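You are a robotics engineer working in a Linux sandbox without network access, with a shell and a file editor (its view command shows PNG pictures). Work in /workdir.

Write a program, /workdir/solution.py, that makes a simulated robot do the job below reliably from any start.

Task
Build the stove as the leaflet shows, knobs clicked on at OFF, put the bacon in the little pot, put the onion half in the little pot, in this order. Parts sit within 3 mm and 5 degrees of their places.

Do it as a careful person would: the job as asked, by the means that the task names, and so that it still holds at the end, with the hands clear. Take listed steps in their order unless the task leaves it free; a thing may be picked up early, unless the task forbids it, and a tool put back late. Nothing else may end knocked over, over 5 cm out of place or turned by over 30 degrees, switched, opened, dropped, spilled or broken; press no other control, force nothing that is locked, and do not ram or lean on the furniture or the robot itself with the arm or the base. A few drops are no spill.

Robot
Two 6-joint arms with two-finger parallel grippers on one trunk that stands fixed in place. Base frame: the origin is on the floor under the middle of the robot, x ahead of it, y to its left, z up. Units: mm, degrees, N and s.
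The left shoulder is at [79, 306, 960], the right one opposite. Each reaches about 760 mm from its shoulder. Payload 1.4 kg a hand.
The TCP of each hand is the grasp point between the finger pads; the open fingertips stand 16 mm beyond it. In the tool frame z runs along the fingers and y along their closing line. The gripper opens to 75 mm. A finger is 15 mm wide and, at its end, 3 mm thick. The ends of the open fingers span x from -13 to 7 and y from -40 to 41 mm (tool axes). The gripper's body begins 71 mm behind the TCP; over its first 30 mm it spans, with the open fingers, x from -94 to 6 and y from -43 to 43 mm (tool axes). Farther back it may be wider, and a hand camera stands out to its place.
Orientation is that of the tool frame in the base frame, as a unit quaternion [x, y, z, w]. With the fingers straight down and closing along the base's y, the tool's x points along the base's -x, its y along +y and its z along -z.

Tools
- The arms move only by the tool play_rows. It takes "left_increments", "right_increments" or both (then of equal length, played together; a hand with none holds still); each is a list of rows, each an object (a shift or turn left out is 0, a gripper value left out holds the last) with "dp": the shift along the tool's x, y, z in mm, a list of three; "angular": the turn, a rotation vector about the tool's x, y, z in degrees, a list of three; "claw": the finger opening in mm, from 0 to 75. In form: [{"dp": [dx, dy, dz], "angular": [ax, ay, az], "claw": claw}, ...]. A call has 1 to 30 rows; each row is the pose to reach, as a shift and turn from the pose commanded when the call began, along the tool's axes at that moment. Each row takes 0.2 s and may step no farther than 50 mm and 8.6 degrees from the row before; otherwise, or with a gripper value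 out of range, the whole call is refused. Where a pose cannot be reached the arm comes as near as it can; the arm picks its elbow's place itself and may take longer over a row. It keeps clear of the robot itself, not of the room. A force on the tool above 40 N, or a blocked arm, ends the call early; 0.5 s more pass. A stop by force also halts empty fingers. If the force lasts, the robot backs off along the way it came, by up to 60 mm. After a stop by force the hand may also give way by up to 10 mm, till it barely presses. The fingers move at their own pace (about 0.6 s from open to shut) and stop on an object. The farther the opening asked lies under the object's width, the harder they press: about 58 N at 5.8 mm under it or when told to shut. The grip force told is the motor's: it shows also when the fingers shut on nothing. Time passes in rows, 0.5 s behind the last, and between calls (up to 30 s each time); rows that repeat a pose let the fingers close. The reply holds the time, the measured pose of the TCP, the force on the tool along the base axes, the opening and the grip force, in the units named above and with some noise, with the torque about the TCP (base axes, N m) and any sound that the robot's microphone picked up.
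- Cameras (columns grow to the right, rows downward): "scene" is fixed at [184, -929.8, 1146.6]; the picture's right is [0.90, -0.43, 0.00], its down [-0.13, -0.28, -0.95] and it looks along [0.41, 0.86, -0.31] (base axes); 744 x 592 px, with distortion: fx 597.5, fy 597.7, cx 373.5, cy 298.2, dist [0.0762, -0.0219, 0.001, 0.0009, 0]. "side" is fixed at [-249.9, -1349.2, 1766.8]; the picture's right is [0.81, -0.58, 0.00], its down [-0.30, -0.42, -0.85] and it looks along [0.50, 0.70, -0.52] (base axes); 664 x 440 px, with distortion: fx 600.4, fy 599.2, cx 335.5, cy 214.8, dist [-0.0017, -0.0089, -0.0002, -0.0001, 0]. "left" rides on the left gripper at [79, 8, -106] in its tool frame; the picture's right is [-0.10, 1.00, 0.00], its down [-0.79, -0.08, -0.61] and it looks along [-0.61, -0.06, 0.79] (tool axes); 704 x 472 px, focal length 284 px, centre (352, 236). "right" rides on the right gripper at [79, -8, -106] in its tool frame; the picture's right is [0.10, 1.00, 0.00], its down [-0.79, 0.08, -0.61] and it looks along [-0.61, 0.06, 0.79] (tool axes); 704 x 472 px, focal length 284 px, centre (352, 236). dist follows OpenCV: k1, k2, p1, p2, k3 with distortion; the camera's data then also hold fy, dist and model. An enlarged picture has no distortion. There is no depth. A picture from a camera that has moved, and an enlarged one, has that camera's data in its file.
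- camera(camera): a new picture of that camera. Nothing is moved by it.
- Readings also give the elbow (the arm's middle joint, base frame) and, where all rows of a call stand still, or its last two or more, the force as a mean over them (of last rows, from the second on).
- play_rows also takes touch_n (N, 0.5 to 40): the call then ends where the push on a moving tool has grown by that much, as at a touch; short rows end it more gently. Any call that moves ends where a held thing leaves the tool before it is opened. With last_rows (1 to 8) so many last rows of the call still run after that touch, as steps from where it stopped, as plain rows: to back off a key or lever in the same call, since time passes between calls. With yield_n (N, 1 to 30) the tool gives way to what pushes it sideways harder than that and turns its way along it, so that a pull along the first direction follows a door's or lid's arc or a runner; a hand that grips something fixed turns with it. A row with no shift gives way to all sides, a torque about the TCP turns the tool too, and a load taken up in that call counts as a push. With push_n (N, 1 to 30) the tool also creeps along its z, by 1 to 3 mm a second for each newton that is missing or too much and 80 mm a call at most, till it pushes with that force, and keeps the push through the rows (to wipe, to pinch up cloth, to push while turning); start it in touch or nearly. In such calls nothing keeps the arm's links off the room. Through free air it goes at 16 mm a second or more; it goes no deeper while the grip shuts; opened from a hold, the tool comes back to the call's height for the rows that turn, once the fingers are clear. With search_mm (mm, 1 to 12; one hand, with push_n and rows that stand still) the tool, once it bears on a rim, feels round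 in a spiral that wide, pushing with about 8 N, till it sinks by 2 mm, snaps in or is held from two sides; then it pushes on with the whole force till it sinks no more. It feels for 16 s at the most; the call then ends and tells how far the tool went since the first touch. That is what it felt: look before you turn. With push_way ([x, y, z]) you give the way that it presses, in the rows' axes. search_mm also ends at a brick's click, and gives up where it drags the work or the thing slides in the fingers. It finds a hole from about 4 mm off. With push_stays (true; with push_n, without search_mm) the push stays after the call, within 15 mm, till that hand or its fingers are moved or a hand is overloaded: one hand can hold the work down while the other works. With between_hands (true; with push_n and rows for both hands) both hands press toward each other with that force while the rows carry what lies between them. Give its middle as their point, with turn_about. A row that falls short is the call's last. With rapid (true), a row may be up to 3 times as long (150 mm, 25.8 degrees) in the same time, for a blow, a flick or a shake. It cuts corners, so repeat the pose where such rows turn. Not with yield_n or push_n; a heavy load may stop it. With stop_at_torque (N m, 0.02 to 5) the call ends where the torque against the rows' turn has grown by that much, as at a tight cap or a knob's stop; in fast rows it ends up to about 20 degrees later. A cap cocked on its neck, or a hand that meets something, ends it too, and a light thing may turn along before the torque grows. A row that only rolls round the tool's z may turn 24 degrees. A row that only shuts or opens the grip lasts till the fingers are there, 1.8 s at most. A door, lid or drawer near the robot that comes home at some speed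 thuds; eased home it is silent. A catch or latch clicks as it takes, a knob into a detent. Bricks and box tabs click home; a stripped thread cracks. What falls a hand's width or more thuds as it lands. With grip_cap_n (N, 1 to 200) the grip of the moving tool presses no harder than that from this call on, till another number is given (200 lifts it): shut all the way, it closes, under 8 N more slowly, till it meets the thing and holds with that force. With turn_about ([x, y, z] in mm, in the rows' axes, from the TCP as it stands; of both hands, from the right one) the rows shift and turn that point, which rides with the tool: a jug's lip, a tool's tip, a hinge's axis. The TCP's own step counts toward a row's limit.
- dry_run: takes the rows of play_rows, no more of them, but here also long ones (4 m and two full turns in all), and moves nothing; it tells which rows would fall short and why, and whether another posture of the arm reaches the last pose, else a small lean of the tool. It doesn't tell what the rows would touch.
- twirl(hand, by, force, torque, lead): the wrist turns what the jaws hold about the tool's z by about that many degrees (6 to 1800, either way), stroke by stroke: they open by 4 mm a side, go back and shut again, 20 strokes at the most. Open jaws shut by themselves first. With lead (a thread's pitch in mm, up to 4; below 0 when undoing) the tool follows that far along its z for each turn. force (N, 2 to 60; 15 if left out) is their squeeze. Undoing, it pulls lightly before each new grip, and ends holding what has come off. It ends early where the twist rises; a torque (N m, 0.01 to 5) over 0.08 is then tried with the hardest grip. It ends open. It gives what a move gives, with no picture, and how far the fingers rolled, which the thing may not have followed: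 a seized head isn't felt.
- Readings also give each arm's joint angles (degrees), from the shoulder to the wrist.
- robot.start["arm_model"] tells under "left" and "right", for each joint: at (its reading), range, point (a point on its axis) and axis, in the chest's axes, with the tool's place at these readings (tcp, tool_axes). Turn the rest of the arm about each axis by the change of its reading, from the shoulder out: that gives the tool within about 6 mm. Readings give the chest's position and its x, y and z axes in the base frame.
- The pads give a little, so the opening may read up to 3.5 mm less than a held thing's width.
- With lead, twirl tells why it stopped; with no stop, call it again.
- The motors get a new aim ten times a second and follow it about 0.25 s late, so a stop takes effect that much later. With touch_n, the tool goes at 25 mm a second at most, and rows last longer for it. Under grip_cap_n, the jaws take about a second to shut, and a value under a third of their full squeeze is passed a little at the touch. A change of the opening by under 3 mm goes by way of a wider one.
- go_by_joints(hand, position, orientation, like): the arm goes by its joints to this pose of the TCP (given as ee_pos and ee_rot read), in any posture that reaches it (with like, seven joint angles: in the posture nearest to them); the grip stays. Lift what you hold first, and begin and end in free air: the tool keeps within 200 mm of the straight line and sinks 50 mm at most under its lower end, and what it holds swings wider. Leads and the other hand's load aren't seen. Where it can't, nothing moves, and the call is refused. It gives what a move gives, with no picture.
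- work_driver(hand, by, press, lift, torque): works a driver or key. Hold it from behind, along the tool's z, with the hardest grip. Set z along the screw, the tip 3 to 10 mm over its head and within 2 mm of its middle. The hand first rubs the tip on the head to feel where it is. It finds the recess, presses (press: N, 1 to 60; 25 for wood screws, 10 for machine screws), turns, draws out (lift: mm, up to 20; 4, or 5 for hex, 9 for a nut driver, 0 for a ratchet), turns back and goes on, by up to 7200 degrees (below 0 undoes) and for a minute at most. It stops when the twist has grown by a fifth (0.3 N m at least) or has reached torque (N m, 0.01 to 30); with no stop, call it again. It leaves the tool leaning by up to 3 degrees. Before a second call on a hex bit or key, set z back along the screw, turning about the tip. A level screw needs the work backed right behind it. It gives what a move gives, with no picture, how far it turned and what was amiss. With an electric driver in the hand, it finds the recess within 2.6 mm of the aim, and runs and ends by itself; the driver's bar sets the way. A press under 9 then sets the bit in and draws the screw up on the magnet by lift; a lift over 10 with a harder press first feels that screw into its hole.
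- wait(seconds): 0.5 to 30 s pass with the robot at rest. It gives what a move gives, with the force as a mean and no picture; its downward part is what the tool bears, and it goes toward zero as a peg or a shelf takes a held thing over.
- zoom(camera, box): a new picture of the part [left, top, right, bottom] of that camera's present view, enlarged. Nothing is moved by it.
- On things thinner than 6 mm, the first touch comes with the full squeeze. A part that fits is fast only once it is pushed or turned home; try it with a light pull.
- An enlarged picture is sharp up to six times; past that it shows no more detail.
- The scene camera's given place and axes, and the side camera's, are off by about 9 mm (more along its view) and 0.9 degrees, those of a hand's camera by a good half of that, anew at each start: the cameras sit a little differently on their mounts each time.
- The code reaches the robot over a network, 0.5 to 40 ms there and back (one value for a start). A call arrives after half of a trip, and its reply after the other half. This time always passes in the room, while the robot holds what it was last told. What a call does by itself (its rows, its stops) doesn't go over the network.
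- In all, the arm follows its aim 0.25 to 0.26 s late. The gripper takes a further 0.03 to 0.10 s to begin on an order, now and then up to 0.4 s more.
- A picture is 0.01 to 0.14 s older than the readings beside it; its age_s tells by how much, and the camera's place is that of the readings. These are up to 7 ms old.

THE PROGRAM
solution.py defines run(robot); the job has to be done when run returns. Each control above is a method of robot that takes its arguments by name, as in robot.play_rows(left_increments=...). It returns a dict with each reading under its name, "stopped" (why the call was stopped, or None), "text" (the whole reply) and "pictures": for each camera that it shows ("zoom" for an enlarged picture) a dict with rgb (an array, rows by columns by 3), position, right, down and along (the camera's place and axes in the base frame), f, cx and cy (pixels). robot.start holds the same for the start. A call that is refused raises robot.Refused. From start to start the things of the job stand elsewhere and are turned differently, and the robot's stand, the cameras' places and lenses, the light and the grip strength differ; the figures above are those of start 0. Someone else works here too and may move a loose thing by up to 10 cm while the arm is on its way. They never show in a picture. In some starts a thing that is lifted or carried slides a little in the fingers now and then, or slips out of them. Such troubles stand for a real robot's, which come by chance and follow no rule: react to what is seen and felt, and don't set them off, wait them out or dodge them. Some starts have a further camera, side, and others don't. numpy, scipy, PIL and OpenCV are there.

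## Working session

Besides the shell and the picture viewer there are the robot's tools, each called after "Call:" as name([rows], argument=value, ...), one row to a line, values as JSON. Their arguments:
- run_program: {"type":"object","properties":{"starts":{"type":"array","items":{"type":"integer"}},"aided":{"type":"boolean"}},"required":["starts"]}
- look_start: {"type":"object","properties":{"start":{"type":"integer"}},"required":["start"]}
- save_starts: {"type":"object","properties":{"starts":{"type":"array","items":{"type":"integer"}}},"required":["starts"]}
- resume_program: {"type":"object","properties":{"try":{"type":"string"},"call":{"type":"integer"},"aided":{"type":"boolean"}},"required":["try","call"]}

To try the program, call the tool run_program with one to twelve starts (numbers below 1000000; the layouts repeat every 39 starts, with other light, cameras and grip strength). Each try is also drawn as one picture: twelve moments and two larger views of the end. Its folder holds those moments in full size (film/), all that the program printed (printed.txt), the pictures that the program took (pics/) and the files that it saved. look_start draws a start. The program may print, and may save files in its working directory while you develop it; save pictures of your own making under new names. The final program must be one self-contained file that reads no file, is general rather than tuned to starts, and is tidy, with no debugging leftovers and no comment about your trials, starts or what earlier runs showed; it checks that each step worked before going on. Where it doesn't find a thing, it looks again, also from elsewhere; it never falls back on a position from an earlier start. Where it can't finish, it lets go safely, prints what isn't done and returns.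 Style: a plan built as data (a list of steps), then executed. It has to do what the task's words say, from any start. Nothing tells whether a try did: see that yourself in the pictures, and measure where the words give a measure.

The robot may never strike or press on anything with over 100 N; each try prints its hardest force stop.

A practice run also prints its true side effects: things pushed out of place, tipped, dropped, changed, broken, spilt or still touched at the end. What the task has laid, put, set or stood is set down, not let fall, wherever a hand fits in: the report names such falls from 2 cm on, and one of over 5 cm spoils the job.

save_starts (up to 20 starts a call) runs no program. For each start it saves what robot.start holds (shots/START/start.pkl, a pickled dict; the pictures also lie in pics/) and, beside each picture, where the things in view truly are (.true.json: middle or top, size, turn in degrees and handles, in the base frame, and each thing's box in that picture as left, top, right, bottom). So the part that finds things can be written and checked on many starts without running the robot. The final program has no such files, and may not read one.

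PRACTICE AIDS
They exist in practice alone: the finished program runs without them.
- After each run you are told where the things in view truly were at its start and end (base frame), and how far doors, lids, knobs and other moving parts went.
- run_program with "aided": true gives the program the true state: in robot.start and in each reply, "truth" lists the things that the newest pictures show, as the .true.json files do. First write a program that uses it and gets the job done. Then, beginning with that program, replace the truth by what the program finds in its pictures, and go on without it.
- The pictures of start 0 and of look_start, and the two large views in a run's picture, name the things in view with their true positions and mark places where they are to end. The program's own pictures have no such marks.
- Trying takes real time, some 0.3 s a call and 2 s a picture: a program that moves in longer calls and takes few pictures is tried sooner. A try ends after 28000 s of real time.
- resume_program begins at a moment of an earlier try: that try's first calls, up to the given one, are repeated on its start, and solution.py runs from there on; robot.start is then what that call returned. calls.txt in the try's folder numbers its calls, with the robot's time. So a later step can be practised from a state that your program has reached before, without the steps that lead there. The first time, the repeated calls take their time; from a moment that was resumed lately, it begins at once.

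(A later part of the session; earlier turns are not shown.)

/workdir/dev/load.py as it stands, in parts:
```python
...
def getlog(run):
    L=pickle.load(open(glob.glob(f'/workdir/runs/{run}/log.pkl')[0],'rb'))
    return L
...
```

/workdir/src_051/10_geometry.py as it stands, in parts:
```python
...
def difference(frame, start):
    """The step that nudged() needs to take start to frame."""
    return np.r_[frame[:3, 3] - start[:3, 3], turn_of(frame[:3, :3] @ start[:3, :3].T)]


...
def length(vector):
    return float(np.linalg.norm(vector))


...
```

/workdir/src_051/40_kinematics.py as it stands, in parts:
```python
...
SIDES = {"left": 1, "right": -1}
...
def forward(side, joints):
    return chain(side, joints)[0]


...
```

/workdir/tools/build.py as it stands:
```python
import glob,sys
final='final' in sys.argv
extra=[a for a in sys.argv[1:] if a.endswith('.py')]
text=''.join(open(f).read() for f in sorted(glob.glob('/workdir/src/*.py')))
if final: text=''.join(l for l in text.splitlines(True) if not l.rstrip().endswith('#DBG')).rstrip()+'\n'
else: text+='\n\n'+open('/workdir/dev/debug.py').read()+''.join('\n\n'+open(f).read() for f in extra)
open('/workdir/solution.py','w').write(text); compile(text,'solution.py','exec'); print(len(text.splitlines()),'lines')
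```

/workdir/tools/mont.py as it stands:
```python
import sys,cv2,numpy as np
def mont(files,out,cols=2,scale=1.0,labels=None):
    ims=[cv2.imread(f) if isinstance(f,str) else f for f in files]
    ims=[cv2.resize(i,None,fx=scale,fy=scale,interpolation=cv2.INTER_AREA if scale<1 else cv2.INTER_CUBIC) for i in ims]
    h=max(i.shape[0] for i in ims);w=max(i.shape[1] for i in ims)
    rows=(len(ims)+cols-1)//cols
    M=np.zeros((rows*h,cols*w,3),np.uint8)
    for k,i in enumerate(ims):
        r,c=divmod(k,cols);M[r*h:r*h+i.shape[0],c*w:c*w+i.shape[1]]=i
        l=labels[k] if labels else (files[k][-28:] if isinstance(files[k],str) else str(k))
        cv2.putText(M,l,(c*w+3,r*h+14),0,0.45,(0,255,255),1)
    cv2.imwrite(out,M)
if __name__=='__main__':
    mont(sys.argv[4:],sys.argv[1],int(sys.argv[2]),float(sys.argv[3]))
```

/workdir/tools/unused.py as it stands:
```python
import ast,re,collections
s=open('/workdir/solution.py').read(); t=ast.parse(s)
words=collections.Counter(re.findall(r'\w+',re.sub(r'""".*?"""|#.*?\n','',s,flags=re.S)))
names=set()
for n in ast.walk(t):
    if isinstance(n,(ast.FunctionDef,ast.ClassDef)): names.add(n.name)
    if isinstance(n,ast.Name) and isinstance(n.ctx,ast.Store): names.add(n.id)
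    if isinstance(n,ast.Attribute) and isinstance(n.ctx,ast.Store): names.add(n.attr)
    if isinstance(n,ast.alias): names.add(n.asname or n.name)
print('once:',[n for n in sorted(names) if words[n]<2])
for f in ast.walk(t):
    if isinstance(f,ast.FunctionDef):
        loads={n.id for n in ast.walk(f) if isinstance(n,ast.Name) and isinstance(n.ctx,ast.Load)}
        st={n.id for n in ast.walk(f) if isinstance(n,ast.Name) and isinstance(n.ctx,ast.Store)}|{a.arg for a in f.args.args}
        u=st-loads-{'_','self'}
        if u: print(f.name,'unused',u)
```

```bash
cd /workdir; export OMP_NUM_THREADS=1 OPENBLAS_NUM_THREADS=1; cat > dev/t_blk4.py <<'EOF'
exec(open('/workdir/dev/load.py').read())
L=getlog(sys.argv[1]); C=L['calls']; n=0
for i,(name,kw,rep) in enumerate(C):
    if name=='play_rows' and 'blocked' in str(rep['stopped']):
        h='left' if 'left_increments' in kw else 'right'; rows=kw[h+'_increments']; p=next(c[2] for c in C[i-1::-1] if h+'_ee_pos' in c[2])
        print(i,len(rows),rep['stopped'][:40],'rapid' if kw.get('rapid') else '','last row dp',np.round(rows[-1]['dp'],0),'%.0f'%length(rows[-1]['dp']),'ang',np.round(rows[-1]['angular'],1),'moved',np.round(np.array(rep[h+'_ee_pos'])-p[h+'_ee_pos'],1),'t %.1f'%(rep['clock']-p['clock']))
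        n+=1
        if n>13: break
for f in L['follow']:
    if f['held']=='little pot' and f['h']=='right': print('want',f['want'],'got-want',f['got']-f['want'],'order-want',f['order']-f['want'],'trim',f['trim'])
EOF
python dev/t_blk4.py 051_start518 | cut -c1-200
```

```text
230 11 stopped in row 11 (right hand): the arm   last row dp [-13. -10. -13.] 21 ang [ 5.9 -2.   3.8] moved [  1.8  -5.  -12.9] t 4.8
231 1 stopped in row 1 (right hand): the arm w rapid last row dp [-66. -16. -26.] 73 ang [  4.  -10.2  -3.7] moved [-0.3  0.1 -0.2] t 1.2
232 6 stopped in row 6 (right hand): the arm w  last row dp [-59. -14. -20.] 64 ang [ 3.2 -9.9 -2.9] moved [0.8 0.6 0.1] t 2.2
233 1 stopped in row 1 (right hand): the arm w rapid last row dp [-59. -13. -20.] 64 ang [ 3.1 -9.7 -3. ] moved [-0.8  0.4 -0.3] t 1.3
234 6 stopped in row 6 (right hand): the arm w  last row dp [-63. -15. -20.] 67 ang [  3.6 -10.7  -3. ] moved [1.1 0.9 0.3] t 2.2
235 1 stopped in row 1 (right hand): the arm w rapid last row dp [-62. -15. -20.] 67 ang [  3.3 -10.4  -3. ] moved [-0.2  0.5  0. ] t 1.3
236 6 stopped in row 6 (right hand): the arm w  last row dp [-63. -16. -19.] 68 ang [  3.6 -10.8  -3. ] moved [1.8 1.4 0.9] t 2.2
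237 1 stopped in row 1 (right hand): the arm w rapid last row dp [-62. -14. -20.] 66 ang [  3.2 -10.3  -3.1] moved [2.  2.7 0.8] t 1.3
238 6 stopped in row 6 (right hand): the arm w  last row dp [-53. -12. -19.] 57 ang [ 2.8 -8.2 -2.6] moved [-0.1 -0.2  0. ] t 2.2
239 1 stopped in row 1 (right hand): the arm w rapid last row dp [-53. -12. -19.] 57 ang [ 2.8 -8.2 -2.6] moved [-0.6  0.5 -0.3] t 1.4
240 6 stopped in row 6 (right hand): the arm w  last row dp [-64. -14. -26.] 71 ang [ 3.1 -9.8 -2.9] moved [ 0.2 -0.3  0.3] t 2.2
241 1 stopped in row 1 (right hand): the arm w rapid last row dp [-64. -13. -26.] 71 ang [ 3.1 -9.8 -2.9] moved [-0.3  0.  -0.2] t 1.2
242 8 stopped in row 8 (right hand): the arm w  last row dp [-64. -14. -27.] 71 ang [ 3.1 -9.7 -2.8] moved [-2.3 -3.4 -1.1] t 2.7
243 1 stopped in row 1 (right hand): the arm w rapid last row dp [-67. -14. -26.] 74 ang [  3.4 -10.9  -3.1] moved [0.9 1.2 0.8] t 1.2
want [ 55.01  51.82  51.74  28.23  76.84 -18.12] got-want [ 0.24  0.78 -0.14  0.87 -0.19 -0.06] order-want [ 0.3  -0.5  -0.62 -5.75 -0.08 -1.99] trim [0. 0. 0. 0. 0. 0.]
want [ 55.72  50.04  57.71  22.54  81.31 -14.04] got-want [-0.09  0.59  0.82  0.47 -0.61  0.65] order-want [-0.09  0.59  0.82  0.47 -0.61  0.65] trim [0. 0. 0. 0. 0. 0.]
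want [ 55.64  50.64  58.53  21.48  80.67 -13.39] got-want [0.05 0.07 0.02 1.23 0.04 0.13] order-want [0.05 0.07 0.02 1.23 0.04 0.13] trim [0. 0. 0. 0. 0. 0.]
want [ 55.68  50.72  58.55  21.39  80.9  -13.26] got-want [ 0.05  0.06  0.07  0.74 -0.02  0.03] order-want [ 0.05  0.06  0.07  0.74 -0.02  0.03] trim [ 0.    0.    0.   -1.01  0.    0.  ]
want [ 55.73  50.79  58.62  21.31  81.05 -13.23] got-want [-0.03  0.04  0.58 -1.52  0.08  0.3 ] order-want [-0.03  0.04  0.58 -1.52  0.08  0.3 ] trim [ 0.    0.    0.   -1.64  0.    0.  ]
want [ 55.7   50.83  59.19  20.75  81.11 -12.93] got-want [ 0.07  0.01 -0.01 -0.91  0.05  0.02] order-want [ 0.07  0.01 -0.01 -0.91  0.05  0.02] trim [ 0.    0.    0.   -0.68  0.    0.  ]
want [ 55.77  49.82  59.18  20.    81.13 -12.91] got-want [-0.03  1.   -0.01 -0.05 -0.07 -0.02] order-want [-0.03  1.   -0.01 -0.05 -0.07 -0.02] trim [ 0.    0.    0.   -0.22  0.    0.  ]
want [ 55.74  50.4   59.17  20.13  81.04 -12.93] got-want [-0.01  0.31 -0.19  0.87  0.06  0.14] order-want [-0.01  0.31 -0.19  0.87  0.06  0.14] trim [ 0.   -0.71  0.   -0.22  0.    0.  ]
want [ 55.74  50.08  54.33  26.5   81.08 -12.79] got-want [ 0.05 -0.82  0.11  0.24  0.37 -0.26] order-want [ 0.   -3.25 -1.73 -4.9   0.78 -1.27] trim [ 0.   -0.71  0.   -0.22  0.    0.  ]
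want [ 55.36  51.09  55.34  24.88  80.77 -14.59] got-want [ 0.23  0.25  0.67  1.91 -0.09  0.51] order-want [ 0.23  0.25  0.67  1.91 -0.09  0.51] trim [ 0.   -0.71  0.   -0.22  0.    0.  ]
want [ 55.59  51.34  56.    23.93  81.62 -14.08] got-want [ 0.09  0.28  1.34 -2.54 -0.21  0.5 ] order-want [ 0.09  0.28  1.34 -2.54 -0.21  0.5 ] trim [ 0.   -0.71  0.   -0.22  0.    0.  ]
want [ 55.68  51.64  57.34  22.62  81.68 -13.58] got-want [-0.04 -0.16 -0.22 -0.59  0.43 -0.22] order-want [ 0.   -3.26 -1.72 -3.39  0.92 -1.3 ] trim [ 0.   -0.71  0.    1.29  0.07  0.  ]
want [ 55.64  51.49  57.12  22.8   81.48 -13.8 ] got-want [ 0.02  0.06  0.2  -0.57  0.11 -0.03] order-want [ 0.02  0.06  0.2  -0.57  0.11 -0.03] trim [ 0.   -0.71  0.    1.49 -0.16  0.  ]
want [ 55.66  51.56  57.32  22.64  81.57 -13.83] got-want [-0.03 -0.13 -0.34  0.25  0.32 -0.19] order-want [ 0.   -3.26 -1.72 -1.85  0.7  -1.3 ] trim [ 0.   -0.71  0.    1.69 -0.16  0.  ]
want [ 55.64  50.69  56.98  23.05  81.87 -14.02] got-want [ 0.18  0.33  0.21  2.21 -0.17  0.43] order-want [ 0.18  0.33  0.21  2.21 -0.17  0.43] trim [ 0.   -0.71  0.    1.44 -0.16  0.  ]
want [ 55.82  51.44  57.18  23.02  81.87 -14.02] got-want [-0.01 -0.44 -0.1   0.65  0.24 -0.29] order-want [ 0.   -1.38 -1.72 -4.36  1.38 -2.03] trim [ 0.   -0.88  0.    1.44 -0.16  0.  ]
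want [ 55.8   51.72  57.08  23.02  81.7  -13.9 ] got-want [-0.09 -0.68  0.06  0.59 -0.14 -0.18] order-want [ 0.   -1.38 -1.71 -4.33  0.05 -0.58] trim [ 0.   -0.88  0.    1.44 -0.16  0.  ]
want [ 55.71  50.55  53.21  28.14  81.54 -14.08] got-want [-0.03 -0.17  2.7   2.45 -0.26  0.48] order-want [-0.03 -0.17  2.7   2.45 -0.26  0.48] trim [ 0.   -0.88  0.    1.44 -0.16  0.  ]
want [ 56.18  53.61  50.39  29.44  81.56 -14.51] got-want [-0.01 -1.67  0.31 -1.34  0.15 -0.62] order-want [ 0.   -3.45 -1.72 -3.18  0.7  -1.28] trim [ 0.   -0.88  0.    1.44 -0.16  0.  ]
want [ 56.17  51.95  50.7   29.01  81.37 -15.13] got-want [-0.09  1.14  0.03  3.9  -0.17  0.51] order-want [-0.09  1.14  0.03  3.9  -0.17  0.51] trim [ 0.   -0.88  0.    1.44 -0.16  0.  ]
want [ 56.08  53.09  50.72  28.78  81.7  -14.61] got-want [ 0.09  0.7   0.91  0.13 -0.33  0.43] order-want [ 0.09  0.7   0.91  0.13 -0.33  0.43] trim [ 0.   -0.88  0.   -0.07 -0.11  0.  ]
want [ 56.17  53.79  51.64  27.87  81.86 -14.18] got-want [ 0.05  0.03  0.43 -0.54 -0.18  0.17] order-want [ 0.05  0.03  0.43 -0.54 -0.18  0.17] trim [ 0.   -0.88  0.   -0.19  0.07  0.  ]
want [ 56.22  53.83  52.07  27.5   82.02 -14.01] got-want [-0.02 -0.04  0.02 -0.04 -0.02 -0.  ] order-want [-0.02 -0.04  0.02 -0.04 -0.02 -0.  ] trim [ 0.   -0.88  0.    0.    0.14  0.  ]
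want [ 56.2   53.07  52.08  27.61  81.98 -14.01] got-want [-0.04 -0.48  1.6   0.65  0.01  0.36] order-want [-0.04 -0.48  1.6   0.65  0.01  0.36] trim [ 0.   -0.88  0.    0.    0.14  0.  ]
want [ 56.16  53.82  52.06  27.58  81.97 -14.11] got-want [-0.01 -0.52  0.15  1.95 -0.08  0.11] order-want [-0.01 -0.52  0.15  1.95 -0.08  0.11] trim [ 0.   -0.6   0.    0.    0.14  0.  ]
```

```bash
cd /workdir; export OMP_NUM_THREADS=1 OPENBLAS_NUM_THREADS=1; cat > dev/t_blk5.py <<'EOF'
exec(open('/workdir/dev/load.py').read())
for d in sorted(sum((glob.glob(f'/workdir/runs/{p}/log.pkl') for p in sys.argv[1:]),[])):
    run=d.split('/')[-2]; L=getlog(run); A=[]
    for f in L['follow']:
        if f['held']=='little pot':
            s=SIDES[f['h']]; e=difference(forward(s,f['order']),forward(s,f['got'])); A.append((length(e[:3]),length(e[3:]),e[2]))
    A=np.array(A); nb=sum('blocked' in str(c[2].get('stopped')) for c in L['calls'])
    legs=[n for n in L['notes'] if n.startswith(' leg little pot')]
    print(run,int(run.split('start')[1])%39,'blocked',nb,'max resting lead mm %.0f deg %.1f z %.0f'%tuple(A.max(0)),[' '.join(l.split()[3:4]+l.split()[6:7]) for l in legs][1::2])
EOF
python dev/t_blk5.py '047_*' '048_*' '050_*' '051_*' '038_start167' | cut -c1-200; cat dev/t_blk3.py | head -30
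```

```text
038_start167 11 blocked 36 max resting lead mm 71 deg 10.8 z 67 ['right 44.00', 'left 0.00']
047_start339 27 blocked 0 max resting lead mm 57 deg 8.9 z 52 ['right 37.00']
047_start341 29 blocked 6 max resting lead mm 73 deg 12.5 z 69 ['right 50.00', 'right 53.00', 'right 53.00', 'right 53.00', 'right 53.00', 'right 53.00', 'right 53.00', 'right 53.00', 'right 53.00']
047_start351 0 blocked 0 max resting lead mm 77 deg 12.5 z 72 ['right 44.00', 'right 53.00', 'right 53.00', 'right 53.00', 'right 53.00', 'right 53.00', 'right 53.00', 'left 10.00']
047_start355 4 blocked 0 max resting lead mm 52 deg 9.0 z 45 ['right 22.00', 'left 33.00', 'left 33.00']
047_start356 5 blocked 0 max resting lead mm 49 deg 10.1 z 42 ['left 50.00']
047_start357 6 blocked 2 max resting lead mm 85 deg 12.3 z 82 ['right 50.00', 'left 41.00']
047_start365 14 blocked 0 max resting lead mm 62 deg 9.7 z 58 ['right 41.00']
047_start392 2 blocked 0 max resting lead mm 27 deg 5.6 z 24 ['left 37.00', 'left 0.00', 'left 0.00']
048_start429 0 blocked 0 max resting lead mm 74 deg 11.7 z 69 ['right 44.00', 'right 53.00']
048_start431 2 blocked 2 max resting lead mm 28 deg 5.8 z 23 ['left 37.00', 'left 0.00']
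048_start432 3 blocked 0 max resting lead mm 56 deg 10.4 z 48 ['left 44.00']
048_start433 4 blocked 0 max resting lead mm 53 deg 9.0 z 46 ['right 22.00', 'left 33.00']
048_start434 5 blocked 0 max resting lead mm 52 deg 10.5 z 43 ['left 47.00']
048_start435 6 blocked 0 max resting lead mm 70 deg 11.0 z 65 ['right 44.00', 'left 41.00']
048_start444 15 blocked 0 max resting lead mm 51 deg 9.5 z 43 ['left 41.00', 'left 0.00']
048_start447 18 blocked 0 max resting lead mm 66 deg 10.3 z 61 ['right 44.00', 'left 16.00']
048_start456 27 blocked 0 max resting lead mm 57 deg 9.3 z 52 ['right 37.00']
048_start458 29 blocked 0 max resting lead mm 74 deg 11.4 z 70 ['right 50.00']
050_start468 0 blocked 0 max resting lead mm 74 deg 12.0 z 69 ['right 44.00', 'right 41.00', 'right 53.00', 'right 53.00']
050_start469 1 blocked 0 max resting lead mm 61 deg 10.7 z 54 ['right 44.00']
050_start472 4 blocked 0 max resting lead mm 52 deg 8.7 z 45 ['right 22.00', 'left 33.00']
050_start474 6 blocked 0 max resting lead mm 71 deg 10.7 z 66 ['right 44.00', 'left 41.00']
050_start481 13 blocked 0 max resting lead mm 58 deg 9.7 z 52 ['right 37.00']
050_start482 14 blocked 0 max resting lead mm 61 deg 9.5 z 57 ['right 41.00']
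050_start491 23 blocked 0 max resting lead mm 50 deg 8.5 z 46 ['right 22.00']
050_start492 24 blocked 0 max resting lead mm 52 deg 8.4 z 46 ['right 33.00']
050_start494 26 blocked 0 max resting lead mm 59 deg 10.9 z 52 ['left 50.00', 'left 16.00']
050_start495 27 blocked 0 max resting lead mm 59 deg 9.4 z 53 ['right 37.00', 'right 37.00']
050_start497 29 blocked 3 max resting lead mm 76 deg 11.8 z 72 ['right 50.00', 'right 53.00']
050_start504 36 blocked 0 max resting lead mm 39 deg 6.6 z 36 ['left 53.00']
051_start507 0 blocked 0 max resting lead mm 76 deg 12.0 z 71 ['right 44.00', 'right 53.00']
051_start509 2 blocked 5 max resting lead mm 41 deg 8.8 z 32 ['left 37.00', 'left 33.00', 'left 8.00']
051_start516 9 blocked 0 max resting lead mm 50 deg 8.1 z 45 ['right 33.00']
051_start518 11 blocked 37 max resting lead mm 59 deg 9.6 z 55 ['right 44.00', 'left 0.00']
051_start519 12 blocked 0 max resting lead mm 52 deg 8.7 z 48 ['right 28.00']
051_start521 14 blocked 0 max resting lead mm 61 deg 9.4 z 57 ['right 41.00']
051_start522 15 blocked 0 max resting lead mm 50 deg 9.6 z 43 ['left 41.00']
051_start524 17 blocked 0 max resting lead mm 44 deg 8.1 z 35 ['left 33.00']
051_start534 27 blocked 0 max resting lead mm 58 deg 9.4 z 53 ['right 37.00', 'right 37.00']
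051_start536 29 blocked 0 max resting lead mm 76 deg 11.8 z 72 ['right 50.00', 'right 53.00']
051_start541 34 blocked 0 max resting lead mm 40 deg 8.9 z 33 ['left 28.00']
051_start545 38 blocked 0 max resting lead mm 60 deg 9.4 z 55 ['right 41.00']
import pickle,numpy as np
np.set_printoptions(precision=1,suppress=True,linewidth=200)
o=pickle.load(open('/tmp/blk.pkl','rb'))
L=np.linalg.norm
big=[x for x in o if L(x['d'][:3])>40 or x['b']]
print(len(big),sum(x['b'] for x in big))
for lo,hi in [(0,40),(40,50),(50,55),(55,60),(60,65),(65,70),(70,75),(75,80),(80,85),(85,90),(90,95),(95,100),(100,200)]:
    s=[x for x in o if lo<=L(x['d'][:3])<hi]
    print(lo,hi,len(s),sum(x['b'] for x in s))
print('deg')
for lo,hi in [(0,5),(5,7),(7,8),(8,9),(9,10),(10,11),(11,12),(12,13),(13,14),(14,15),(15,30)]:
    s=[x for x in o if lo<=L(x['d'][3:])<hi]
    print(lo,hi,len(s),sum(x['b'] for x in s))
for x in sorted(big,key=lambda x:L(x['d'][:3])):
    if L(x['d'][:3])>50 or x['b']: print('B' if x['b'] else ' ',x['run'][1:].replace('_start','s'),x['n'],'lead %.0f %.1f'%(L(x['d'][:3]),L(x['d'][3:])),'bef %.0f'%L(x['before'][:3]),'ask %.0f'%L(x['asked'][:3]),'mov %.1f %.1f'%(L(x['moved'][:3]),L(x['moved'][3:])),'r',x['rows'],'dt %.1f'%x['dt'])
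```

```bash
cd /workdir; python tools/build.py final; python tools/unused.py; awk 'length>120' solution.py | wc -l; grep -n -i "debug\|#DBG\|truth\|open(" solution.py | head; head -20 solution.py; rm -rf src_052; cp -r src src_052; cp solution.py final_052.py
```

```text
2226 lines
once: ['run']
colour_match unused {'total'}
0
"""Build the table stove as its leaflet shows, then put the bacon and the onion half in the little pot."""

import itertools
import math
import re
from collections import namedtuple

import cv2
import numpy as np
from scipy.ndimage import maximum_filter
from scipy.spatial.transform import Rotation


# ---------------------------------------------------------------- geometry

UP = np.array([0.0, 0.0, 1.0])


def turn(vector):
    """Rotation matrix of a rotation vector given in degrees."""
```

Call:
run_program(starts=[546,547,548,549,550,551,552,553,554,555,556,557])

```text
start 546: the program ran to its end; ended at 805 s after 385 calls; force stops 0; side effects: onion half was let fall 2 cm into its place; picture: runs/052_start546/film.png
truly, at the start (base frame, mm): table stove middle [632.0, 75.0, 775.0], turned -88.0 degrees; alloy ring base middle [485.0, 305.0, 758.0], turned -90.0 degrees; brass flame ring middle [456.0, 82.0, 746.0], turned -32.0 degrees; black flame cover middle [498.0, -145.0, 756.0], turned 89.0 degrees; pan support middle [478.0, 448.0, 774.0], turned -69.0 degrees; alloy ring base middle [466.0, 210.0, 749.0], turned 96.0 degrees; brass flame ring middle [465.0, -63.0, 746.0], turned 143.0 degrees; black flame cover middle [605.0, -153.0, 756.0], turned 65.0 degrees; pan support middle [670.0, 448.0, 774.0], turned -45.0 degrees; little pot middle [693.0, -379.0, 776.0], turned 139.0 degrees;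 stove knob middle [449.0, -246.0, 762.0], turned 13.0 degrees; stove knob middle [525.0, -262.0, 762.0], turned 9.0 degrees; bacon middle [417.0, -318.0, 758.0], turned 14.0 degrees; little pot top [693.0, -375.0, 752.0], turned -41.0 degrees; onion half middle [541.0, -363.0, 763.0], turned -166.0 degrees; stove grate board middle [600.0, 390.0, 759.0], turned -90.0 degrees
truly, at the end (base frame, mm): table stove middle [632.0, 75.0, 775.0], turned -88.0 degrees; alloy ring base middle [657.0, 158.0, 806.0], turned -98.0 degrees; brass flame ring middle [662.0, -5.0, 815.0], turned -49.0 degrees; black flame cover middle [656.0, 159.0, 823.0], turned 121.0 degrees; pan support middle [656.0, 159.0, 817.0], turned -88.0 degrees; alloy ring base middle [662.0, -5.0, 806.0], turned 67.0 degrees; brass flame ring middle [656.0, 158.0, 815.0], turned 175.0 degrees; black flame cover middle [661.0, -5.0, 823.0], turned 77.0 degrees; pan support middle [662.0, -5.0, 817.0], turned -88.0 degrees; little pot middle [662.0, -5.0, 870.0], turned 94.0 degrees; stove knob middle [554.0, 118.0, 809.0], turned -86.0 degrees; stove knob middle [558.0, 28.0, 809.0], turned -87.0 degrees; bacon middle [658.0, -31.0, 859.0], turned 31.0 degrees; little pot top [662.0, -5.0, 846.0], turned -86.0 degrees; onion half middle [691.0, 1.0, 860.0], turned -137.0 degrees
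truly, parts that move: green mailer front wall turns from 90 (shut) to 0 (open) degrees: 0 at the start, 0 to 0 on the way, 0 at the end
the left arm did not get there: stopped in row 19 (left hand): the held thing left the tool; the commanded pose is now the measured one

start 547: the program ran to its end; ended at 618 s after 291 calls; force stops 0; side effects: none; picture: runs/052_start547/film.png
truly, at the start (base frame, mm): table stove middle [535.0, 125.0, 775.0], turned -90.0 degrees; alloy ring base middle [326.0, 353.0, 755.0], turned -108.0 degrees; brass flame ring middle [580.0, 355.0, 755.0], turned -90.0 degrees; black flame cover middle [616.0, -178.0, 756.0], turned 180.0 degrees; pan support middle [364.0, 513.0, 774.0], turned 49.0 degrees; alloy ring base middle [373.0, 138.0, 749.0], turned -172.0 degrees; brass flame ring middle [360.0, 16.0, 746.0], turned 4.0 degrees; black flame cover middle [562.0, -98.0, 756.0], turned -90.0 degrees; pan support middle [552.0, 474.0, 774.0], turned 176.0 degrees; little pot middle [573.0, -289.0, 777.0], turned -2.0 degrees; stove knob middle [318.0, -197.0, 753.0], turned -144.0 degrees; stove knob middle [482.0, -164.0, 762.0], turned -78.0 degrees; bacon middle [351.0, -269.0, 762.0], turned 69.0 degrees; little pot top [573.0, -289.0, 753.0], turned 178.0 degrees; onion half middle [441.0, -330.0, 760.0], turned 92.0 degrees; stove grate board middle [500.0, 440.0, 759.0], turned -90.0 degrees
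truly, at the end (base frame, mm): table stove middle [535.0, 125.0, 775.0], turned -90.0 degrees; alloy ring base middle [563.0, 43.0, 806.0], turned -88.0 degrees; brass flame ring middle [562.0, 207.0, 815.0], turned -100.0 degrees; black flame cover middle [563.0, 41.0, 823.0], turned -130.0 degrees; pan support middle [563.0, 44.0, 817.0], turned 0.0 degrees; alloy ring base middle [562.0, 207.0, 806.0], turned -171.0 degrees; brass flame ring middle [563.0, 42.0, 815.0], turned 15.0 degrees; black flame cover middle [561.0, 207.0, 823.0], turned -100.0 degrees; pan support middle [563.0, 208.0, 817.0], turned 90.0 degrees; little pot middle [560.0, 42.0, 870.0], turned 90.0 degrees; stove knob middle [459.0, 170.0, 809.0], turned -89.0 degrees; stove knob middle [459.0, 80.0, 809.0], turned -92.0 degrees; bacon middle [568.0, 16.0, 859.0], turned 130.0 degrees; little pot top [560.0, 42.0, 846.0], turned -90.0 degrees; onion half middle [580.0, 61.0, 860.0], turned -138.0 degrees; stove grate board middle [500.0, 440.0, 759.0], turned -90.0 degrees

start 548: the program ran to its end; ended at 591 s after 281 calls; force stops 0; side effects: none; picture: runs/052_start548/film.png
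truly, at the start (base frame, mm): table stove middle [418.0, 173.0, 775.0], turned 93.0 degrees; alloy ring base middle [285.0, 405.0, 758.0], turned -90.0 degrees; brass flame ring middle [513.0, 398.0, 755.0], turned -46.0 degrees; black flame cover middle [235.0, -198.0, 755.0], turned -121.0 degrees; pan support middle [282.0, 549.0, 774.0], turned -175.0 degrees; alloy ring base middle [377.0, 405.0, 758.0], turned -90.0 degrees; brass flame ring middle [237.0, 158.0, 746.0], turned -59.0 degrees; black flame cover middle [462.0, -48.0, 756.0], turned -90.0 degrees; pan support middle [470.0, 548.0, 774.0], turned -45.0 degrees; little pot middle [468.0, -188.0, 777.0], turned -90.0 degrees; stove knob middle [232.0, -117.0, 760.0], turned 58.0 degrees; stove knob middle [343.0, -128.0, 762.0], turned -90.0 degrees; bacon middle [258.0, -317.0, 753.0], turned -105.0 degrees; little pot top [468.0, -188.0, 753.0], turned 90.0 degrees; onion half middle [350.0, -266.0, 763.0], turned -143.0 degrees; little pot board middle [400.0, -140.0, 759.0], turned -90.0 degrees
truly, at the end (base frame, mm): table stove middle [418.0, 173.0, 775.0], turned 93.0 degrees; alloy ring base middle [385.0, 254.0, 806.0], turned -155.0 degrees; brass flame ring middle [395.0, 91.0, 815.0], turned -71.0 degrees; black flame cover middle [384.0, 252.0, 823.0], turned -88.0 degrees; pan support middle [395.0, 91.0, 817.0], turned 93.0 degrees; alloy ring base middle [395.0, 90.0, 806.0], turned -135.0 degrees; brass flame ring middle [385.0, 253.0, 815.0], turned -65.0 degrees; black flame cover middle [395.0, 91.0, 823.0], turned -75.0 degrees; pan support middle [386.0, 254.0, 817.0], turned -87.0 degrees; little pot middle [386.0, 253.0, 870.0], turned -88.0 degrees; stove knob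 middle [492.0, 222.0, 809.0], turned 91.0 degrees; stove knob middle [496.0, 132.0, 809.0], turned 93.0 degrees; bacon middle [393.0, 228.0, 859.0], turned -53.0 degrees; little pot top [386.0, 253.0, 846.0], turned 92.0 degrees; onion half middle [409.0, 273.0, 860.0], turned -42.0 degrees; stove grate board middle [400.0, 490.0, 759.0], turned -90.0 degrees
the knob is not where it was

start 549: the program ran to its end; ended at 574 s after 280 calls; force stops 0; side effects: none; picture: runs/052_start549/film.png
truly, at the start (base frame, mm): table stove middle [520.0, 276.0, 775.0], turned -89.0 degrees; alloy ring base middle [352.0, 440.0, 754.0], turned 79.0 degrees; brass flame ring middle [576.0, 514.0, 755.0], turned -89.0 degrees; black flame cover middle [436.0, 14.0, 756.0], turned 18.0 degrees; pan support middle [405.0, 653.0, 774.0], turned -44.0 degrees; alloy ring base middle [473.0, 512.0, 758.0], turned -89.0 degrees; brass flame ring middle [323.0, 92.0, 751.0], turned -51.0 degrees; black flame cover middle [609.0, 60.0, 756.0], turned -96.0 degrees; pan support middle [577.0, 630.0, 774.0], turned -91.0 degrees; little pot middle [568.0, -88.0, 777.0], turned -90.0 degrees; stove knob middle [329.0, -11.0, 759.0], turned -173.0 degrees; stove knob middle [460.0, -57.0, 762.0], turned -122.0 degrees; bacon middle [333.0, -75.0, 761.0], turned 158.0 degrees; little pot top [568.0, -88.0, 753.0], turned 90.0 degrees; onion half middle [427.0, -129.0, 763.0], turned -155.0 degrees; little pot board middle [500.0, -40.0, 759.0], turned -90.0 degrees
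truly, at the end (base frame, mm): table stove middle [520.0, 276.0, 775.0], turned -89.0 degrees; alloy ring base middle [546.0, 358.0, 806.0], turned 51.0 degrees; brass flame ring middle [550.0, 196.0, 815.0], turned -126.0 degrees; black flame cover middle [547.0, 358.0, 823.0], turned 60.0 degrees; pan support middle [546.0, 360.0, 817.0], turned -88.0 degrees; alloy ring base middle [550.0, 195.0, 806.0], turned -128.0 degrees; brass flame ring middle [547.0, 358.0, 815.0], turned 2.0 degrees; black flame cover middle [549.0, 195.0, 823.0], turned -105.0 degrees; pan support middle [550.0, 195.0, 817.0], turned -179.0 degrees; little pot middle [549.0, 194.0, 870.0], turned -88.0 degrees; stove knob middle [446.0, 229.0, 809.0], turned -90.0 degrees; stove knob middle [443.0, 319.0, 809.0], turned -90.0 degrees; bacon middle [520.0, 201.0, 859.0], turned 170.0 degrees; little pot top [549.0, 194.0, 846.0], turned 92.0 degrees; onion half middle [567.0, 189.0, 860.0], turned -117.0 degrees; stove grate board middle [494.0, 597.0, 759.0], turned -89.0 degrees
the knob is not where it was

start 550: the program ran to its end; ended at 572 s after 269 calls; force stops 0; side effects: none; picture: runs/052_start550/film.png
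truly, at the start (base frame, mm): table stove middle [585.0, 225.0, 775.0], turned -90.0 degrees; alloy ring base middle [393.0, 469.0, 758.0], turned -15.0 degrees; brass flame ring middle [422.0, 308.0, 746.0], turned -59.0 degrees; black flame cover middle [388.0, 185.0, 747.0], turned -82.0 degrees; pan support middle [401.0, 626.0, 774.0], turned -135.0 degrees; alloy ring base middle [563.0, 457.0, 758.0], turned 13.0 degrees; brass flame ring middle [404.0, 46.0, 753.0], turned -20.0 degrees; black flame cover middle [480.0, -83.0, 756.0], turned 69.0 degrees; pan support middle [612.0, 620.0, 774.0], turned -45.0 degrees; little pot middle [622.0, -199.0, 777.0], turned 11.0 degrees; stove knob middle [365.0, -28.0, 753.0], turned 102.0 degrees; stove knob middle [545.0, 26.0, 762.0], turned -149.0 degrees; bacon middle [404.0, -131.0, 762.0], turned -46.0 degrees; little pot top [622.0, -199.0, 753.0], turned -169.0 degrees; onion half middle [498.0, -165.0, 763.0], turned -90.0 degrees; little pot board middle [550.0, -90.0, 759.0], turned -90.0 degrees
truly, at the end (base frame, mm): table stove middle [585.0, 225.0, 775.0], turned -90.0 degrees; alloy ring base middle [613.0, 143.0, 806.0], turned -65.0 degrees; brass flame ring middle [614.0, 307.0, 815.0], turned -60.0 degrees; black flame cover middle [612.0, 144.0, 823.0], turned -102.0 degrees; pan support middle [613.0, 307.0, 817.0], turned -90.0 degrees; alloy ring base middle [614.0, 307.0, 806.0], turned 3.0 degrees; brass flame ring middle [612.0, 143.0, 815.0], turned 7.0 degrees; black flame cover middle [614.0, 306.0, 823.0], turned 118.0 degrees; pan support middle [612.0, 144.0, 817.0], turned -91.0 degrees; little pot middle [614.0, 143.0, 870.0], turned 92.0 degrees; stove knob middle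 [509.0, 270.0, 809.0], turned -88.0 degrees; stove knob middle [509.0, 180.0, 809.0], turned -90.0 degrees; bacon middle [586.0, 150.0, 859.0], turned -18.0 degrees; little pot top [614.0, 143.0, 846.0], turned -88.0 degrees; onion half middle [631.0, 138.0, 860.0], turned -59.0 degrees; stove grate board middle [543.0, 561.0, 759.0], turned -90.0 degrees
truly, parts that move: green mailer front wall turns from 90 (shut) to 0 (open) degrees: 0 at the start, 0 to 0 on the way, 0 at the end

start 551: the program ran to its end; ended at 598 s after 311 calls; force stops 0; side effects: none; picture: runs/052_start551/film.png
truly, at the start (base frame, mm): table stove middle [535.0, 275.0, 775.0], turned -90.0 degrees; alloy ring base middle [360.0, 299.0, 749.0], turned -110.0 degrees; brass flame ring middle [341.0, 398.0, 746.0], turned 134.0 degrees; black flame cover middle [517.0, 29.0, 756.0], turned 27.0 degrees; pan support middle [378.0, 702.0, 772.0], turned 146.0 degrees; alloy ring base middle [564.0, 508.0, 758.0], turned -178.0 degrees; brass flame ring middle [382.0, -158.0, 755.0], turned -90.0 degrees; black flame cover middle [622.0, 2.0, 756.0], turned -101.0 degrees; pan support middle [570.0, 648.0, 774.0], turned -45.0 degrees; little pot middle [583.0, -139.0, 777.0], turned -145.0 degrees; stove knob middle [353.0, -33.0, 762.0], turned -138.0 degrees; stove knob middle [447.0, -40.0, 762.0], turned -91.0 degrees; bacon middle [314.0, -93.0, 755.0], turned -85.0 degrees; little pot top [583.0, -139.0, 753.0], turned 35.0 degrees; onion half middle [450.0, -127.0, 763.0], turned -91.0 degrees; little pot board middle [504.0, -53.0, 759.0], turned -91.0 degrees
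truly, at the end (base frame, mm): table stove middle [535.0, 275.0, 775.0], turned -90.0 degrees; alloy ring base middle [562.0, 357.0, 806.0], turned -90.0 degrees; brass flame ring middle [561.0, 357.0, 815.0], turned 114.0 degrees; black flame cover middle [561.0, 358.0, 823.0], turned 67.0 degrees; pan support middle [562.0, 357.0, 817.0], turned -180.0 degrees; alloy ring base middle [563.0, 193.0, 806.0], turned 142.0 degrees; brass flame ring middle [563.0, 192.0, 815.0], turned -49.0 degrees; black flame cover middle [563.0, 192.0, 823.0], turned -91.0 degrees; pan support middle [562.0, 194.0, 817.0], turned -90.0 degrees; little pot middle [561.0, 192.0, 870.0], turned -89.0 degrees; stove knob middle [459.0, 320.0, 809.0], turned -92.0 degrees; stove knob middle [459.0, 230.0, 809.0], turned -89.0 degrees; bacon middle [533.0, 202.0, 861.0], turned -9.0 degrees; little pot top [561.0, 192.0, 846.0], turned 91.0 degrees; onion half middle [580.0, 186.0, 860.0], turned -50.0 degrees; stove grate board middle [500.0, 590.0, 759.0], turned -90.0 degrees
the alloy base is not where it was
the little pot does not sit right

start 552: the program ran to its end; ended at 721 s after 345 calls; force stops 0; side effects: none; picture: runs/052_start552/film.png
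truly, at the start (base frame, mm): table stove middle [585.0, 125.0, 775.0], turned -90.0 degrees; alloy ring base middle [404.0, 451.0, 758.0], turned 175.0 degrees; brass flame ring middle [413.0, 199.0, 746.0], turned -123.0 degrees; black flame cover middle [416.0, -35.0, 749.0], turned -51.0 degrees; pan support middle [418.0, 571.0, 771.0], turned 88.0 degrees; alloy ring base middle [464.0, 363.0, 758.0], turned -62.0 degrees; brass flame ring middle [401.0, 89.0, 746.0], turned -81.0 degrees; black flame cover middle [556.0, -386.0, 747.0], turned 111.0 degrees; pan support middle [612.0, 589.0, 772.0], turned 38.0 degrees; little pot middle [627.0, -240.0, 777.0], turned -109.0 degrees; stove knob middle [365.0, -121.0, 753.0], turned 94.0 degrees; stove knob middle [510.0, -132.0, 762.0], turned -160.0 degrees; bacon middle [375.0, -297.0, 759.0], turned 34.0 degrees; little pot top [627.0, -240.0, 753.0], turned 71.0 degrees; onion half middle [408.0, -204.0, 763.0], turned -107.0 degrees; stove grate board middle [550.0, 440.0, 759.0], turned -90.0 degrees
truly, at the end (base frame, mm): table stove middle [585.0, 125.0, 775.0], turned -90.0 degrees; alloy ring base middle [612.0, 207.0, 806.0], turned 145.0 degrees; brass flame ring middle [612.0, 44.0, 815.0], turned -133.0 degrees; black flame cover middle [612.0, 207.0, 823.0], turned 29.0 degrees; pan support middle [613.0, 208.0, 817.0], turned 0.0 degrees; alloy ring base middle [613.0, 44.0, 806.0], turned -93.0 degrees; brass flame ring middle [612.0, 207.0, 815.0], turned -61.0 degrees; black flame cover middle [613.0, 44.0, 823.0], turned 151.0 degrees; pan support middle [613.0, 44.0, 817.0], turned 0.0 degrees; little pot middle [614.0, 41.0, 870.0], turned -90.0 degrees; stove knob middle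 [509.0, 80.0, 809.0], turned -89.0 degrees; stove knob middle [509.0, 170.0, 809.0], turned -91.0 degrees; bacon middle [618.0, 65.0, 859.0], turned 50.0 degrees; little pot top [614.0, 41.0, 846.0], turned 90.0 degrees; onion half middle [633.0, 22.0, 860.0], turned -87.0 degrees; stove grate board middle [550.0, 440.0, 759.0], turned -90.0 degrees
truly, parts that move: green mailer front wall turns from 90 (shut) to 0 (open) degrees: 0 at the start, 0 to 0 on the way, 0 at the end
the little pot does not sit right
the little pot does not sit right

start 553: the program ran to its end; ended at 603 s after 281 calls; force stops 0; side effects: none; picture: runs/052_start553/film.png
truly, at the start (base frame, mm): table stove middle [535.0, 125.0, 775.0], turned -90.0 degrees; alloy ring base middle [378.0, 336.0, 758.0], turned 6.0 degrees; brass flame ring middle [605.0, 336.0, 755.0], turned 158.0 degrees; black flame cover middle [375.0, 195.0, 747.0], turned -73.0 degrees; pan support middle [374.0, 492.0, 774.0], turned 64.0 degrees; alloy ring base middle [477.0, 355.0, 758.0], turned -90.0 degrees; brass flame ring middle [361.0, -139.0, 755.0], turned -2.0 degrees; black flame cover middle [514.0, -110.0, 756.0], turned 9.0 degrees; pan support middle [548.0, 491.0, 774.0], turned -78.0 degrees; little pot middle [588.0, -263.0, 777.0], turned -71.0 degrees; stove knob middle [326.0, -217.0, 758.0], turned 82.0 degrees; stove knob middle [443.0, -178.0, 762.0], turned -90.0 degrees; bacon middle [366.0, -354.0, 753.0], turned 29.0 degrees; little pot top [588.0, -263.0, 753.0], turned 109.0 degrees; onion half middle [403.0, -260.0, 763.0], turned -159.0 degrees; little pot board middle [500.0, -190.0, 759.0], turned -90.0 degrees
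truly, at the end (base frame, mm): table stove middle [535.0, 125.0, 775.0], turned -90.0 degrees; alloy ring base middle [563.0, 207.0, 806.0], turned -13.0 degrees; brass flame ring middle [562.0, 43.0, 815.0], turned 148.0 degrees; black flame cover middle [562.0, 207.0, 823.0], turned -63.0 degrees; pan support middle [562.0, 208.0, 817.0], turned 0.0 degrees; alloy ring base middle [563.0, 43.0, 806.0], turned -120.0 degrees; brass flame ring middle [563.0, 207.0, 815.0], turned 39.0 degrees; black flame cover middle [562.0, 43.0, 823.0], turned 19.0 degrees; pan support middle [562.0, 44.0, 817.0], turned -180.0 degrees; little pot middle [563.0, 42.0, 870.0], turned -88.0 degrees; stove knob middle [459.0, 80.0, 809.0], turned -92.0 degrees; stove knob middle [459.0, 170.0, 809.0], turned -90.0 degrees; bacon middle [571.0, 68.0, 859.0], turned 50.0 degrees; little pot top [563.0, 42.0, 846.0], turned 92.0 degrees; onion half middle [585.0, 21.0, 860.0], turned -150.0 degrees; stove grate board middle [500.0, 440.0, 759.0], turned -90.0 degrees
the little pot does not sit right

start 554: the program ran to its end; ended at 603 s after 285 calls; force stops 0; side effects: none; picture: runs/052_start554/film.png
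truly, at the start (base frame, mm): table stove middle [500.0, 169.0, 775.0], turned 174.0 degrees; alloy ring base middle [385.0, 355.0, 758.0], turned -90.0 degrees; brass flame ring middle [580.0, 355.0, 755.0], turned -90.0 degrees; black flame cover middle [356.0, -374.0, 747.0], turned 112.0 degrees; pan support middle [384.0, 570.0, 772.0], turned 117.0 degrees; alloy ring base middle [477.0, 355.0, 758.0], turned -90.0 degrees; brass flame ring middle [358.0, -5.0, 746.0], turned 66.0 degrees; black flame cover middle [391.0, -105.0, 756.0], turned -97.0 degrees; pan support middle [570.0, 498.0, 774.0], turned -45.0 degrees; little pot middle [568.0, -238.0, 777.0], turned -90.0 degrees; stove knob middle [324.0, -86.0, 753.0], turned 41.0 degrees; stove knob middle [443.0, -178.0, 762.0], turned -90.0 degrees; bacon middle [344.0, -232.0, 762.0], turned 152.0 degrees; little pot top [568.0, -238.0, 753.0], turned 90.0 degrees; onion half middle [451.0, -297.0, 763.0], turned -34.0 degrees; stove grate board middle [500.0, 440.0, 759.0], turned -90.0 degrees
truly, at the end (base frame, mm): table stove middle [500.0, 169.0, 775.0], turned 175.0 degrees; alloy ring base middle [578.0, 133.0, 806.0], turned -115.0 degrees; brass flame ring middle [416.0, 149.0, 815.0], turned -125.0 degrees; black flame cover middle [416.0, 149.0, 823.0], turned -163.0 degrees; pan support middle [415.0, 150.0, 817.0], turned -6.0 degrees; alloy ring base middle [416.0, 149.0, 806.0], turned -124.0 degrees; brass flame ring middle [578.0, 133.0, 815.0], turned 101.0 degrees; black flame cover middle [578.0, 133.0, 823.0], turned -62.0 degrees; pan support middle [578.0, 134.0, 817.0], turned -95.0 degrees; little pot middle [417.0, 150.0, 870.0], turned -5.0 degrees; stove knob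 middle [552.0, 240.0, 809.0], turned 172.0 degrees; stove knob middle [462.0, 249.0, 809.0], turned 171.0 degrees; bacon middle [433.0, 133.0, 859.0], turned 139.0 degrees; little pot top [417.0, 150.0, 846.0], turned 175.0 degrees; onion half middle [424.0, 178.0, 860.0], turned 36.0 degrees; stove grate board middle [500.0, 440.0, 759.0], turned -90.0 degrees
the little pot does not sit right

start 555: the program ran to its end; ended at 740 s after 397 calls; force stops 0; side effects: none; picture: runs/052_start555/film.png
truly, at the start (base frame, mm): table stove middle [485.0, 125.0, 775.0], turned -90.0 degrees; alloy ring base middle [335.0, 355.0, 758.0], turned -90.0 degrees; brass flame ring middle [512.0, 338.0, 755.0], turned -78.0 degrees; black flame cover middle [573.0, -109.0, 756.0], turned 26.0 degrees; pan support middle [326.0, 568.0, 771.0], turned 88.0 degrees; alloy ring base middle [289.0, 219.0, 749.0], turned 130.0 degrees; brass flame ring middle [271.0, -97.0, 746.0], turned -165.0 degrees; black flame cover middle [320.0, 55.0, 747.0], turned -156.0 degrees; pan support middle [520.0, 498.0, 774.0], turned -45.0 degrees; little pot middle [540.0, -246.0, 777.0], turned -89.0 degrees; stove knob middle [251.0, -255.0, 753.0], turned 69.0 degrees; stove knob middle [410.0, -100.0, 762.0], turned 64.0 degrees; bacon middle [342.0, -247.0, 762.0], turned -143.0 degrees; little pot top [540.0, -246.0, 753.0], turned 91.0 degrees; onion half middle [417.0, -249.0, 763.0], turned -3.0 degrees; little pot board middle [471.0, -199.0, 759.0], turned -89.0 degrees
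truly, at the end (base frame, mm): table stove middle [485.0, 125.0, 775.0], turned -90.0 degrees; alloy ring base middle [513.0, 206.0, 806.0], turned -110.0 degrees; brass flame ring middle [513.0, 43.0, 815.0], turned -98.0 degrees; black flame cover middle [573.0, -109.0, 756.0], turned 26.0 degrees; pan support middle [326.0, 568.0, 771.0], turned 88.0 degrees; alloy ring base middle [513.0, 43.0, 806.0], turned 99.0 degrees; brass flame ring middle [512.0, 206.0, 815.0], turned -177.0 degrees; black flame cover middle [512.0, 205.0, 828.0], turned -152.0 degrees; pan support middle [520.0, 498.0, 774.0], turned -45.0 degrees; little pot middle [540.0, -246.0, 777.0], turned -89.0 degrees; stove knob middle [409.0, 80.0, 809.0], turned -91.0 degrees; stove knob middle [409.0, 170.0, 809.0], turned -89.0 degrees; bacon middle [342.0, -247.0, 762.0], turned -143.0 degrees; little pot top [540.0, -246.0, 753.0], turned 91.0 degrees; onion half middle [417.0, -249.0, 763.0], turned -3.0 degrees; stove grate board middle [450.0, 440.0, 759.0], turned -90.0 degrees
the left arm did not get there: stopped in row 9 (left hand): the held thing left the tool; the commanded pose is now the measured one
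the left arm did not get there: stopped in row 13 (left hand): the held thing left the tool; the commanded pose is now the measured one
the black cover does not sit right
the black cover does not sit right
the fingers did not get round the black cover
the black cover does not sit right
the black cover does not sit right
the black cover does not sit right
the black cover does not sit right
the black cover does not sit right
the black cover does not sit right
the black cover does not sit right
the black cover does not sit right
not done: put a black cover on the left ring
not done: put a black cover on the right ring
not done: put a pan support round the left burner
not done: put a pan support round the right burner
not done: put the little pot on the right support
not done: put the bacon in the little pot
not done: put the onion half in the little pot
not done: see that the little pot still sits right

start 556: the program ran to its end; ended at 519 s after 254 calls; force stops 0; side effects: none; picture: runs/052_start556/film.png
truly, at the start (base frame, mm): table stove middle [447.0, 223.0, 775.0], turned -90.0 degrees; alloy ring base middle [267.0, 314.0, 749.0], turned -123.0 degrees; brass flame ring middle [527.0, 450.0, 755.0], turned -69.0 degrees; black flame cover middle [260.0, 171.0, 747.0], turned -152.0 degrees; pan support middle [264.0, 588.0, 774.0], turned 80.0 degrees; alloy ring base middle [268.0, 434.0, 758.0], turned -118.0 degrees; brass flame ring middle [260.0, 28.0, 755.0], turned -107.0 degrees; black flame cover middle [502.0, -3.0, 756.0], turned -23.0 degrees; pan support middle [419.0, 617.0, 774.0], turned -176.0 degrees; little pot middle [463.0, -232.0, 776.0], turned -158.0 degrees; stove knob middle [275.0, -78.0,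 762.0], turned -90.0 degrees; stove knob middle [370.0, -67.0, 762.0], turned 27.0 degrees; bacon middle [275.0, -137.0, 762.0], turned 110.0 degrees; little pot top [463.0, -228.0, 752.0], turned 22.0 degrees; onion half middle [330.0, -274.0, 754.0], turned -180.0 degrees; stove grate board middle [404.0, 548.0, 759.0], turned -90.0 degrees
truly, at the end (base frame, mm): table stove middle [447.0, 223.0, 775.0], turned -90.0 degrees; alloy ring base middle [474.0, 141.0, 806.0], turned 157.0 degrees; brass flame ring middle [474.0, 141.0, 815.0], turned -88.0 degrees; black flame cover middle [474.0, 141.0, 823.0], turned -102.0 degrees; pan support middle [474.0, 305.0, 817.0], turned 90.0 degrees; alloy ring base middle [474.0, 305.0, 806.0], turned -178.0 degrees; brass flame ring middle [475.0, 305.0, 815.0], turned -37.0 degrees; black flame cover middle [475.0, 305.0, 823.0], turned 7.0 degrees; pan support middle [474.0, 141.0, 817.0], turned 90.0 degrees; little pot middle [473.0, 140.0, 870.0], turned -92.0 degrees; stove knob middle [371.0, 268.0, 809.0], turned -90.0 degrees; stove knob middle [370.0, 178.0, 809.0], turned -91.0 degrees; bacon middle [445.0, 148.0, 859.0], turned 160.0 degrees; little pot top [473.0, 140.0, 846.0], turned 88.0 degrees; onion half middle [493.0, 134.0, 860.0], turned -130.0 degrees; stove grate board middle [404.0, 548.0, 759.0], turned -90.0 degrees

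start 557: the program ran to its end; ended at 658 s after 313 calls; force stops 0; side effects: none; picture: runs/052_start557/film.png
truly, at the start (base frame, mm): table stove middle [435.0, 275.0, 775.0], turned -90.0 degrees; alloy ring base middle [228.0, 430.0, 749.0], turned -135.0 degrees; brass flame ring middle [391.0, 495.0, 755.0], turned -46.0 degrees; black flame cover middle [461.0, 30.0, 756.0], turned 143.0 degrees; pan support middle [283.0, 681.0, 774.0], turned 109.0 degrees; alloy ring base middle [264.0, 307.0, 749.0], turned 143.0 degrees; brass flame ring middle [282.0, 52.0, 755.0], turned -90.0 degrees; black flame cover middle [261.0, 149.0, 747.0], turned 157.0 degrees; pan support middle [470.0, 648.0, 774.0], turned -45.0 degrees; little pot middle [481.0, -139.0, 777.0], turned -166.0 degrees; stove knob middle [247.0, -49.0, 762.0], turned -123.0 degrees; stove knob middle [343.0, -28.0, 762.0], turned -90.0 degrees; bacon middle [263.0, -188.0, 758.0], turned -13.0 degrees; little pot top [481.0, -139.0, 753.0], turned 14.0 degrees; onion half middle [348.0, -115.0, 763.0], turned -90.0 degrees; little pot board middle [400.0, -40.0, 759.0], turned -90.0 degrees
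truly, at the end (base frame, mm): table stove middle [435.0, 275.0, 775.0], turned -90.0 degrees; alloy ring base middle [463.0, 357.0, 806.0], turned 165.0 degrees; brass flame ring middle [462.0, 194.0, 815.0], turned -86.0 degrees; black flame cover middle [464.0, 356.0, 823.0], turned -177.0 degrees; pan support middle [463.0, 357.0, 817.0], turned 90.0 degrees; alloy ring base middle [463.0, 193.0, 806.0], turned -169.0 degrees; brass flame ring middle [463.0, 356.0, 815.0], turned -31.0 degrees; black flame cover middle [462.0, 194.0, 823.0], turned -144.0 degrees; pan support middle [463.0, 194.0, 817.0], turned -91.0 degrees; little pot middle [464.0, 192.0, 870.0], turned -92.0 degrees; stove knob middle [359.0, 230.0, 809.0], turned -90.0 degrees; stove knob middle [359.0, 320.0, 809.0], turned -92.0 degrees; bacon middle [495.0, 185.0, 859.0], turned 70.0 degrees; little pot top [464.0, 192.0, 846.0], turned 88.0 degrees; onion half middle [451.0, 195.0, 860.0], turned 59.0 degrees; stove grate board middle [400.0, 590.0, 759.0], turned -90.0 degrees
```

```bash
cd /workdir; ls runs/052_start555/pics | wc -l; ls runs/052_start555/pics | tail -70 | grep png | tr '\n' ' '; grep -n "left the tool\|stopped" runs/052_start555/calls.txt | head; sed -n 1,3p runs/052_start555/calls.txt | cut -c1-200
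```

```text
190
283_zoom.png 288_left.png 296_left.png 298_zoom.png 300_zoom.png 306_zoom.png 310_left.png 319_left.png 322_zoom.png 324_zoom.png 329_zoom.png 333_left.png 343_left.png 345_zoom.png 347_zoom.png 352_zoom.png 356_left.png 367_left.png 369_zoom.png 371_zoom.png 376_zoom.png 380_left.png 390_left.png 392_zoom.png 394_zoom.png 399_zoom.png 404_left.png 413_left.png 415_zoom.png 417_zoom.png 422_zoom.png 427_left.png 435_left.png 437_zoom.png 439_zoom.png 1 1.2 s go_by_joints
2 2.5 s go_by_joints
3 4.5 s play_rows
```

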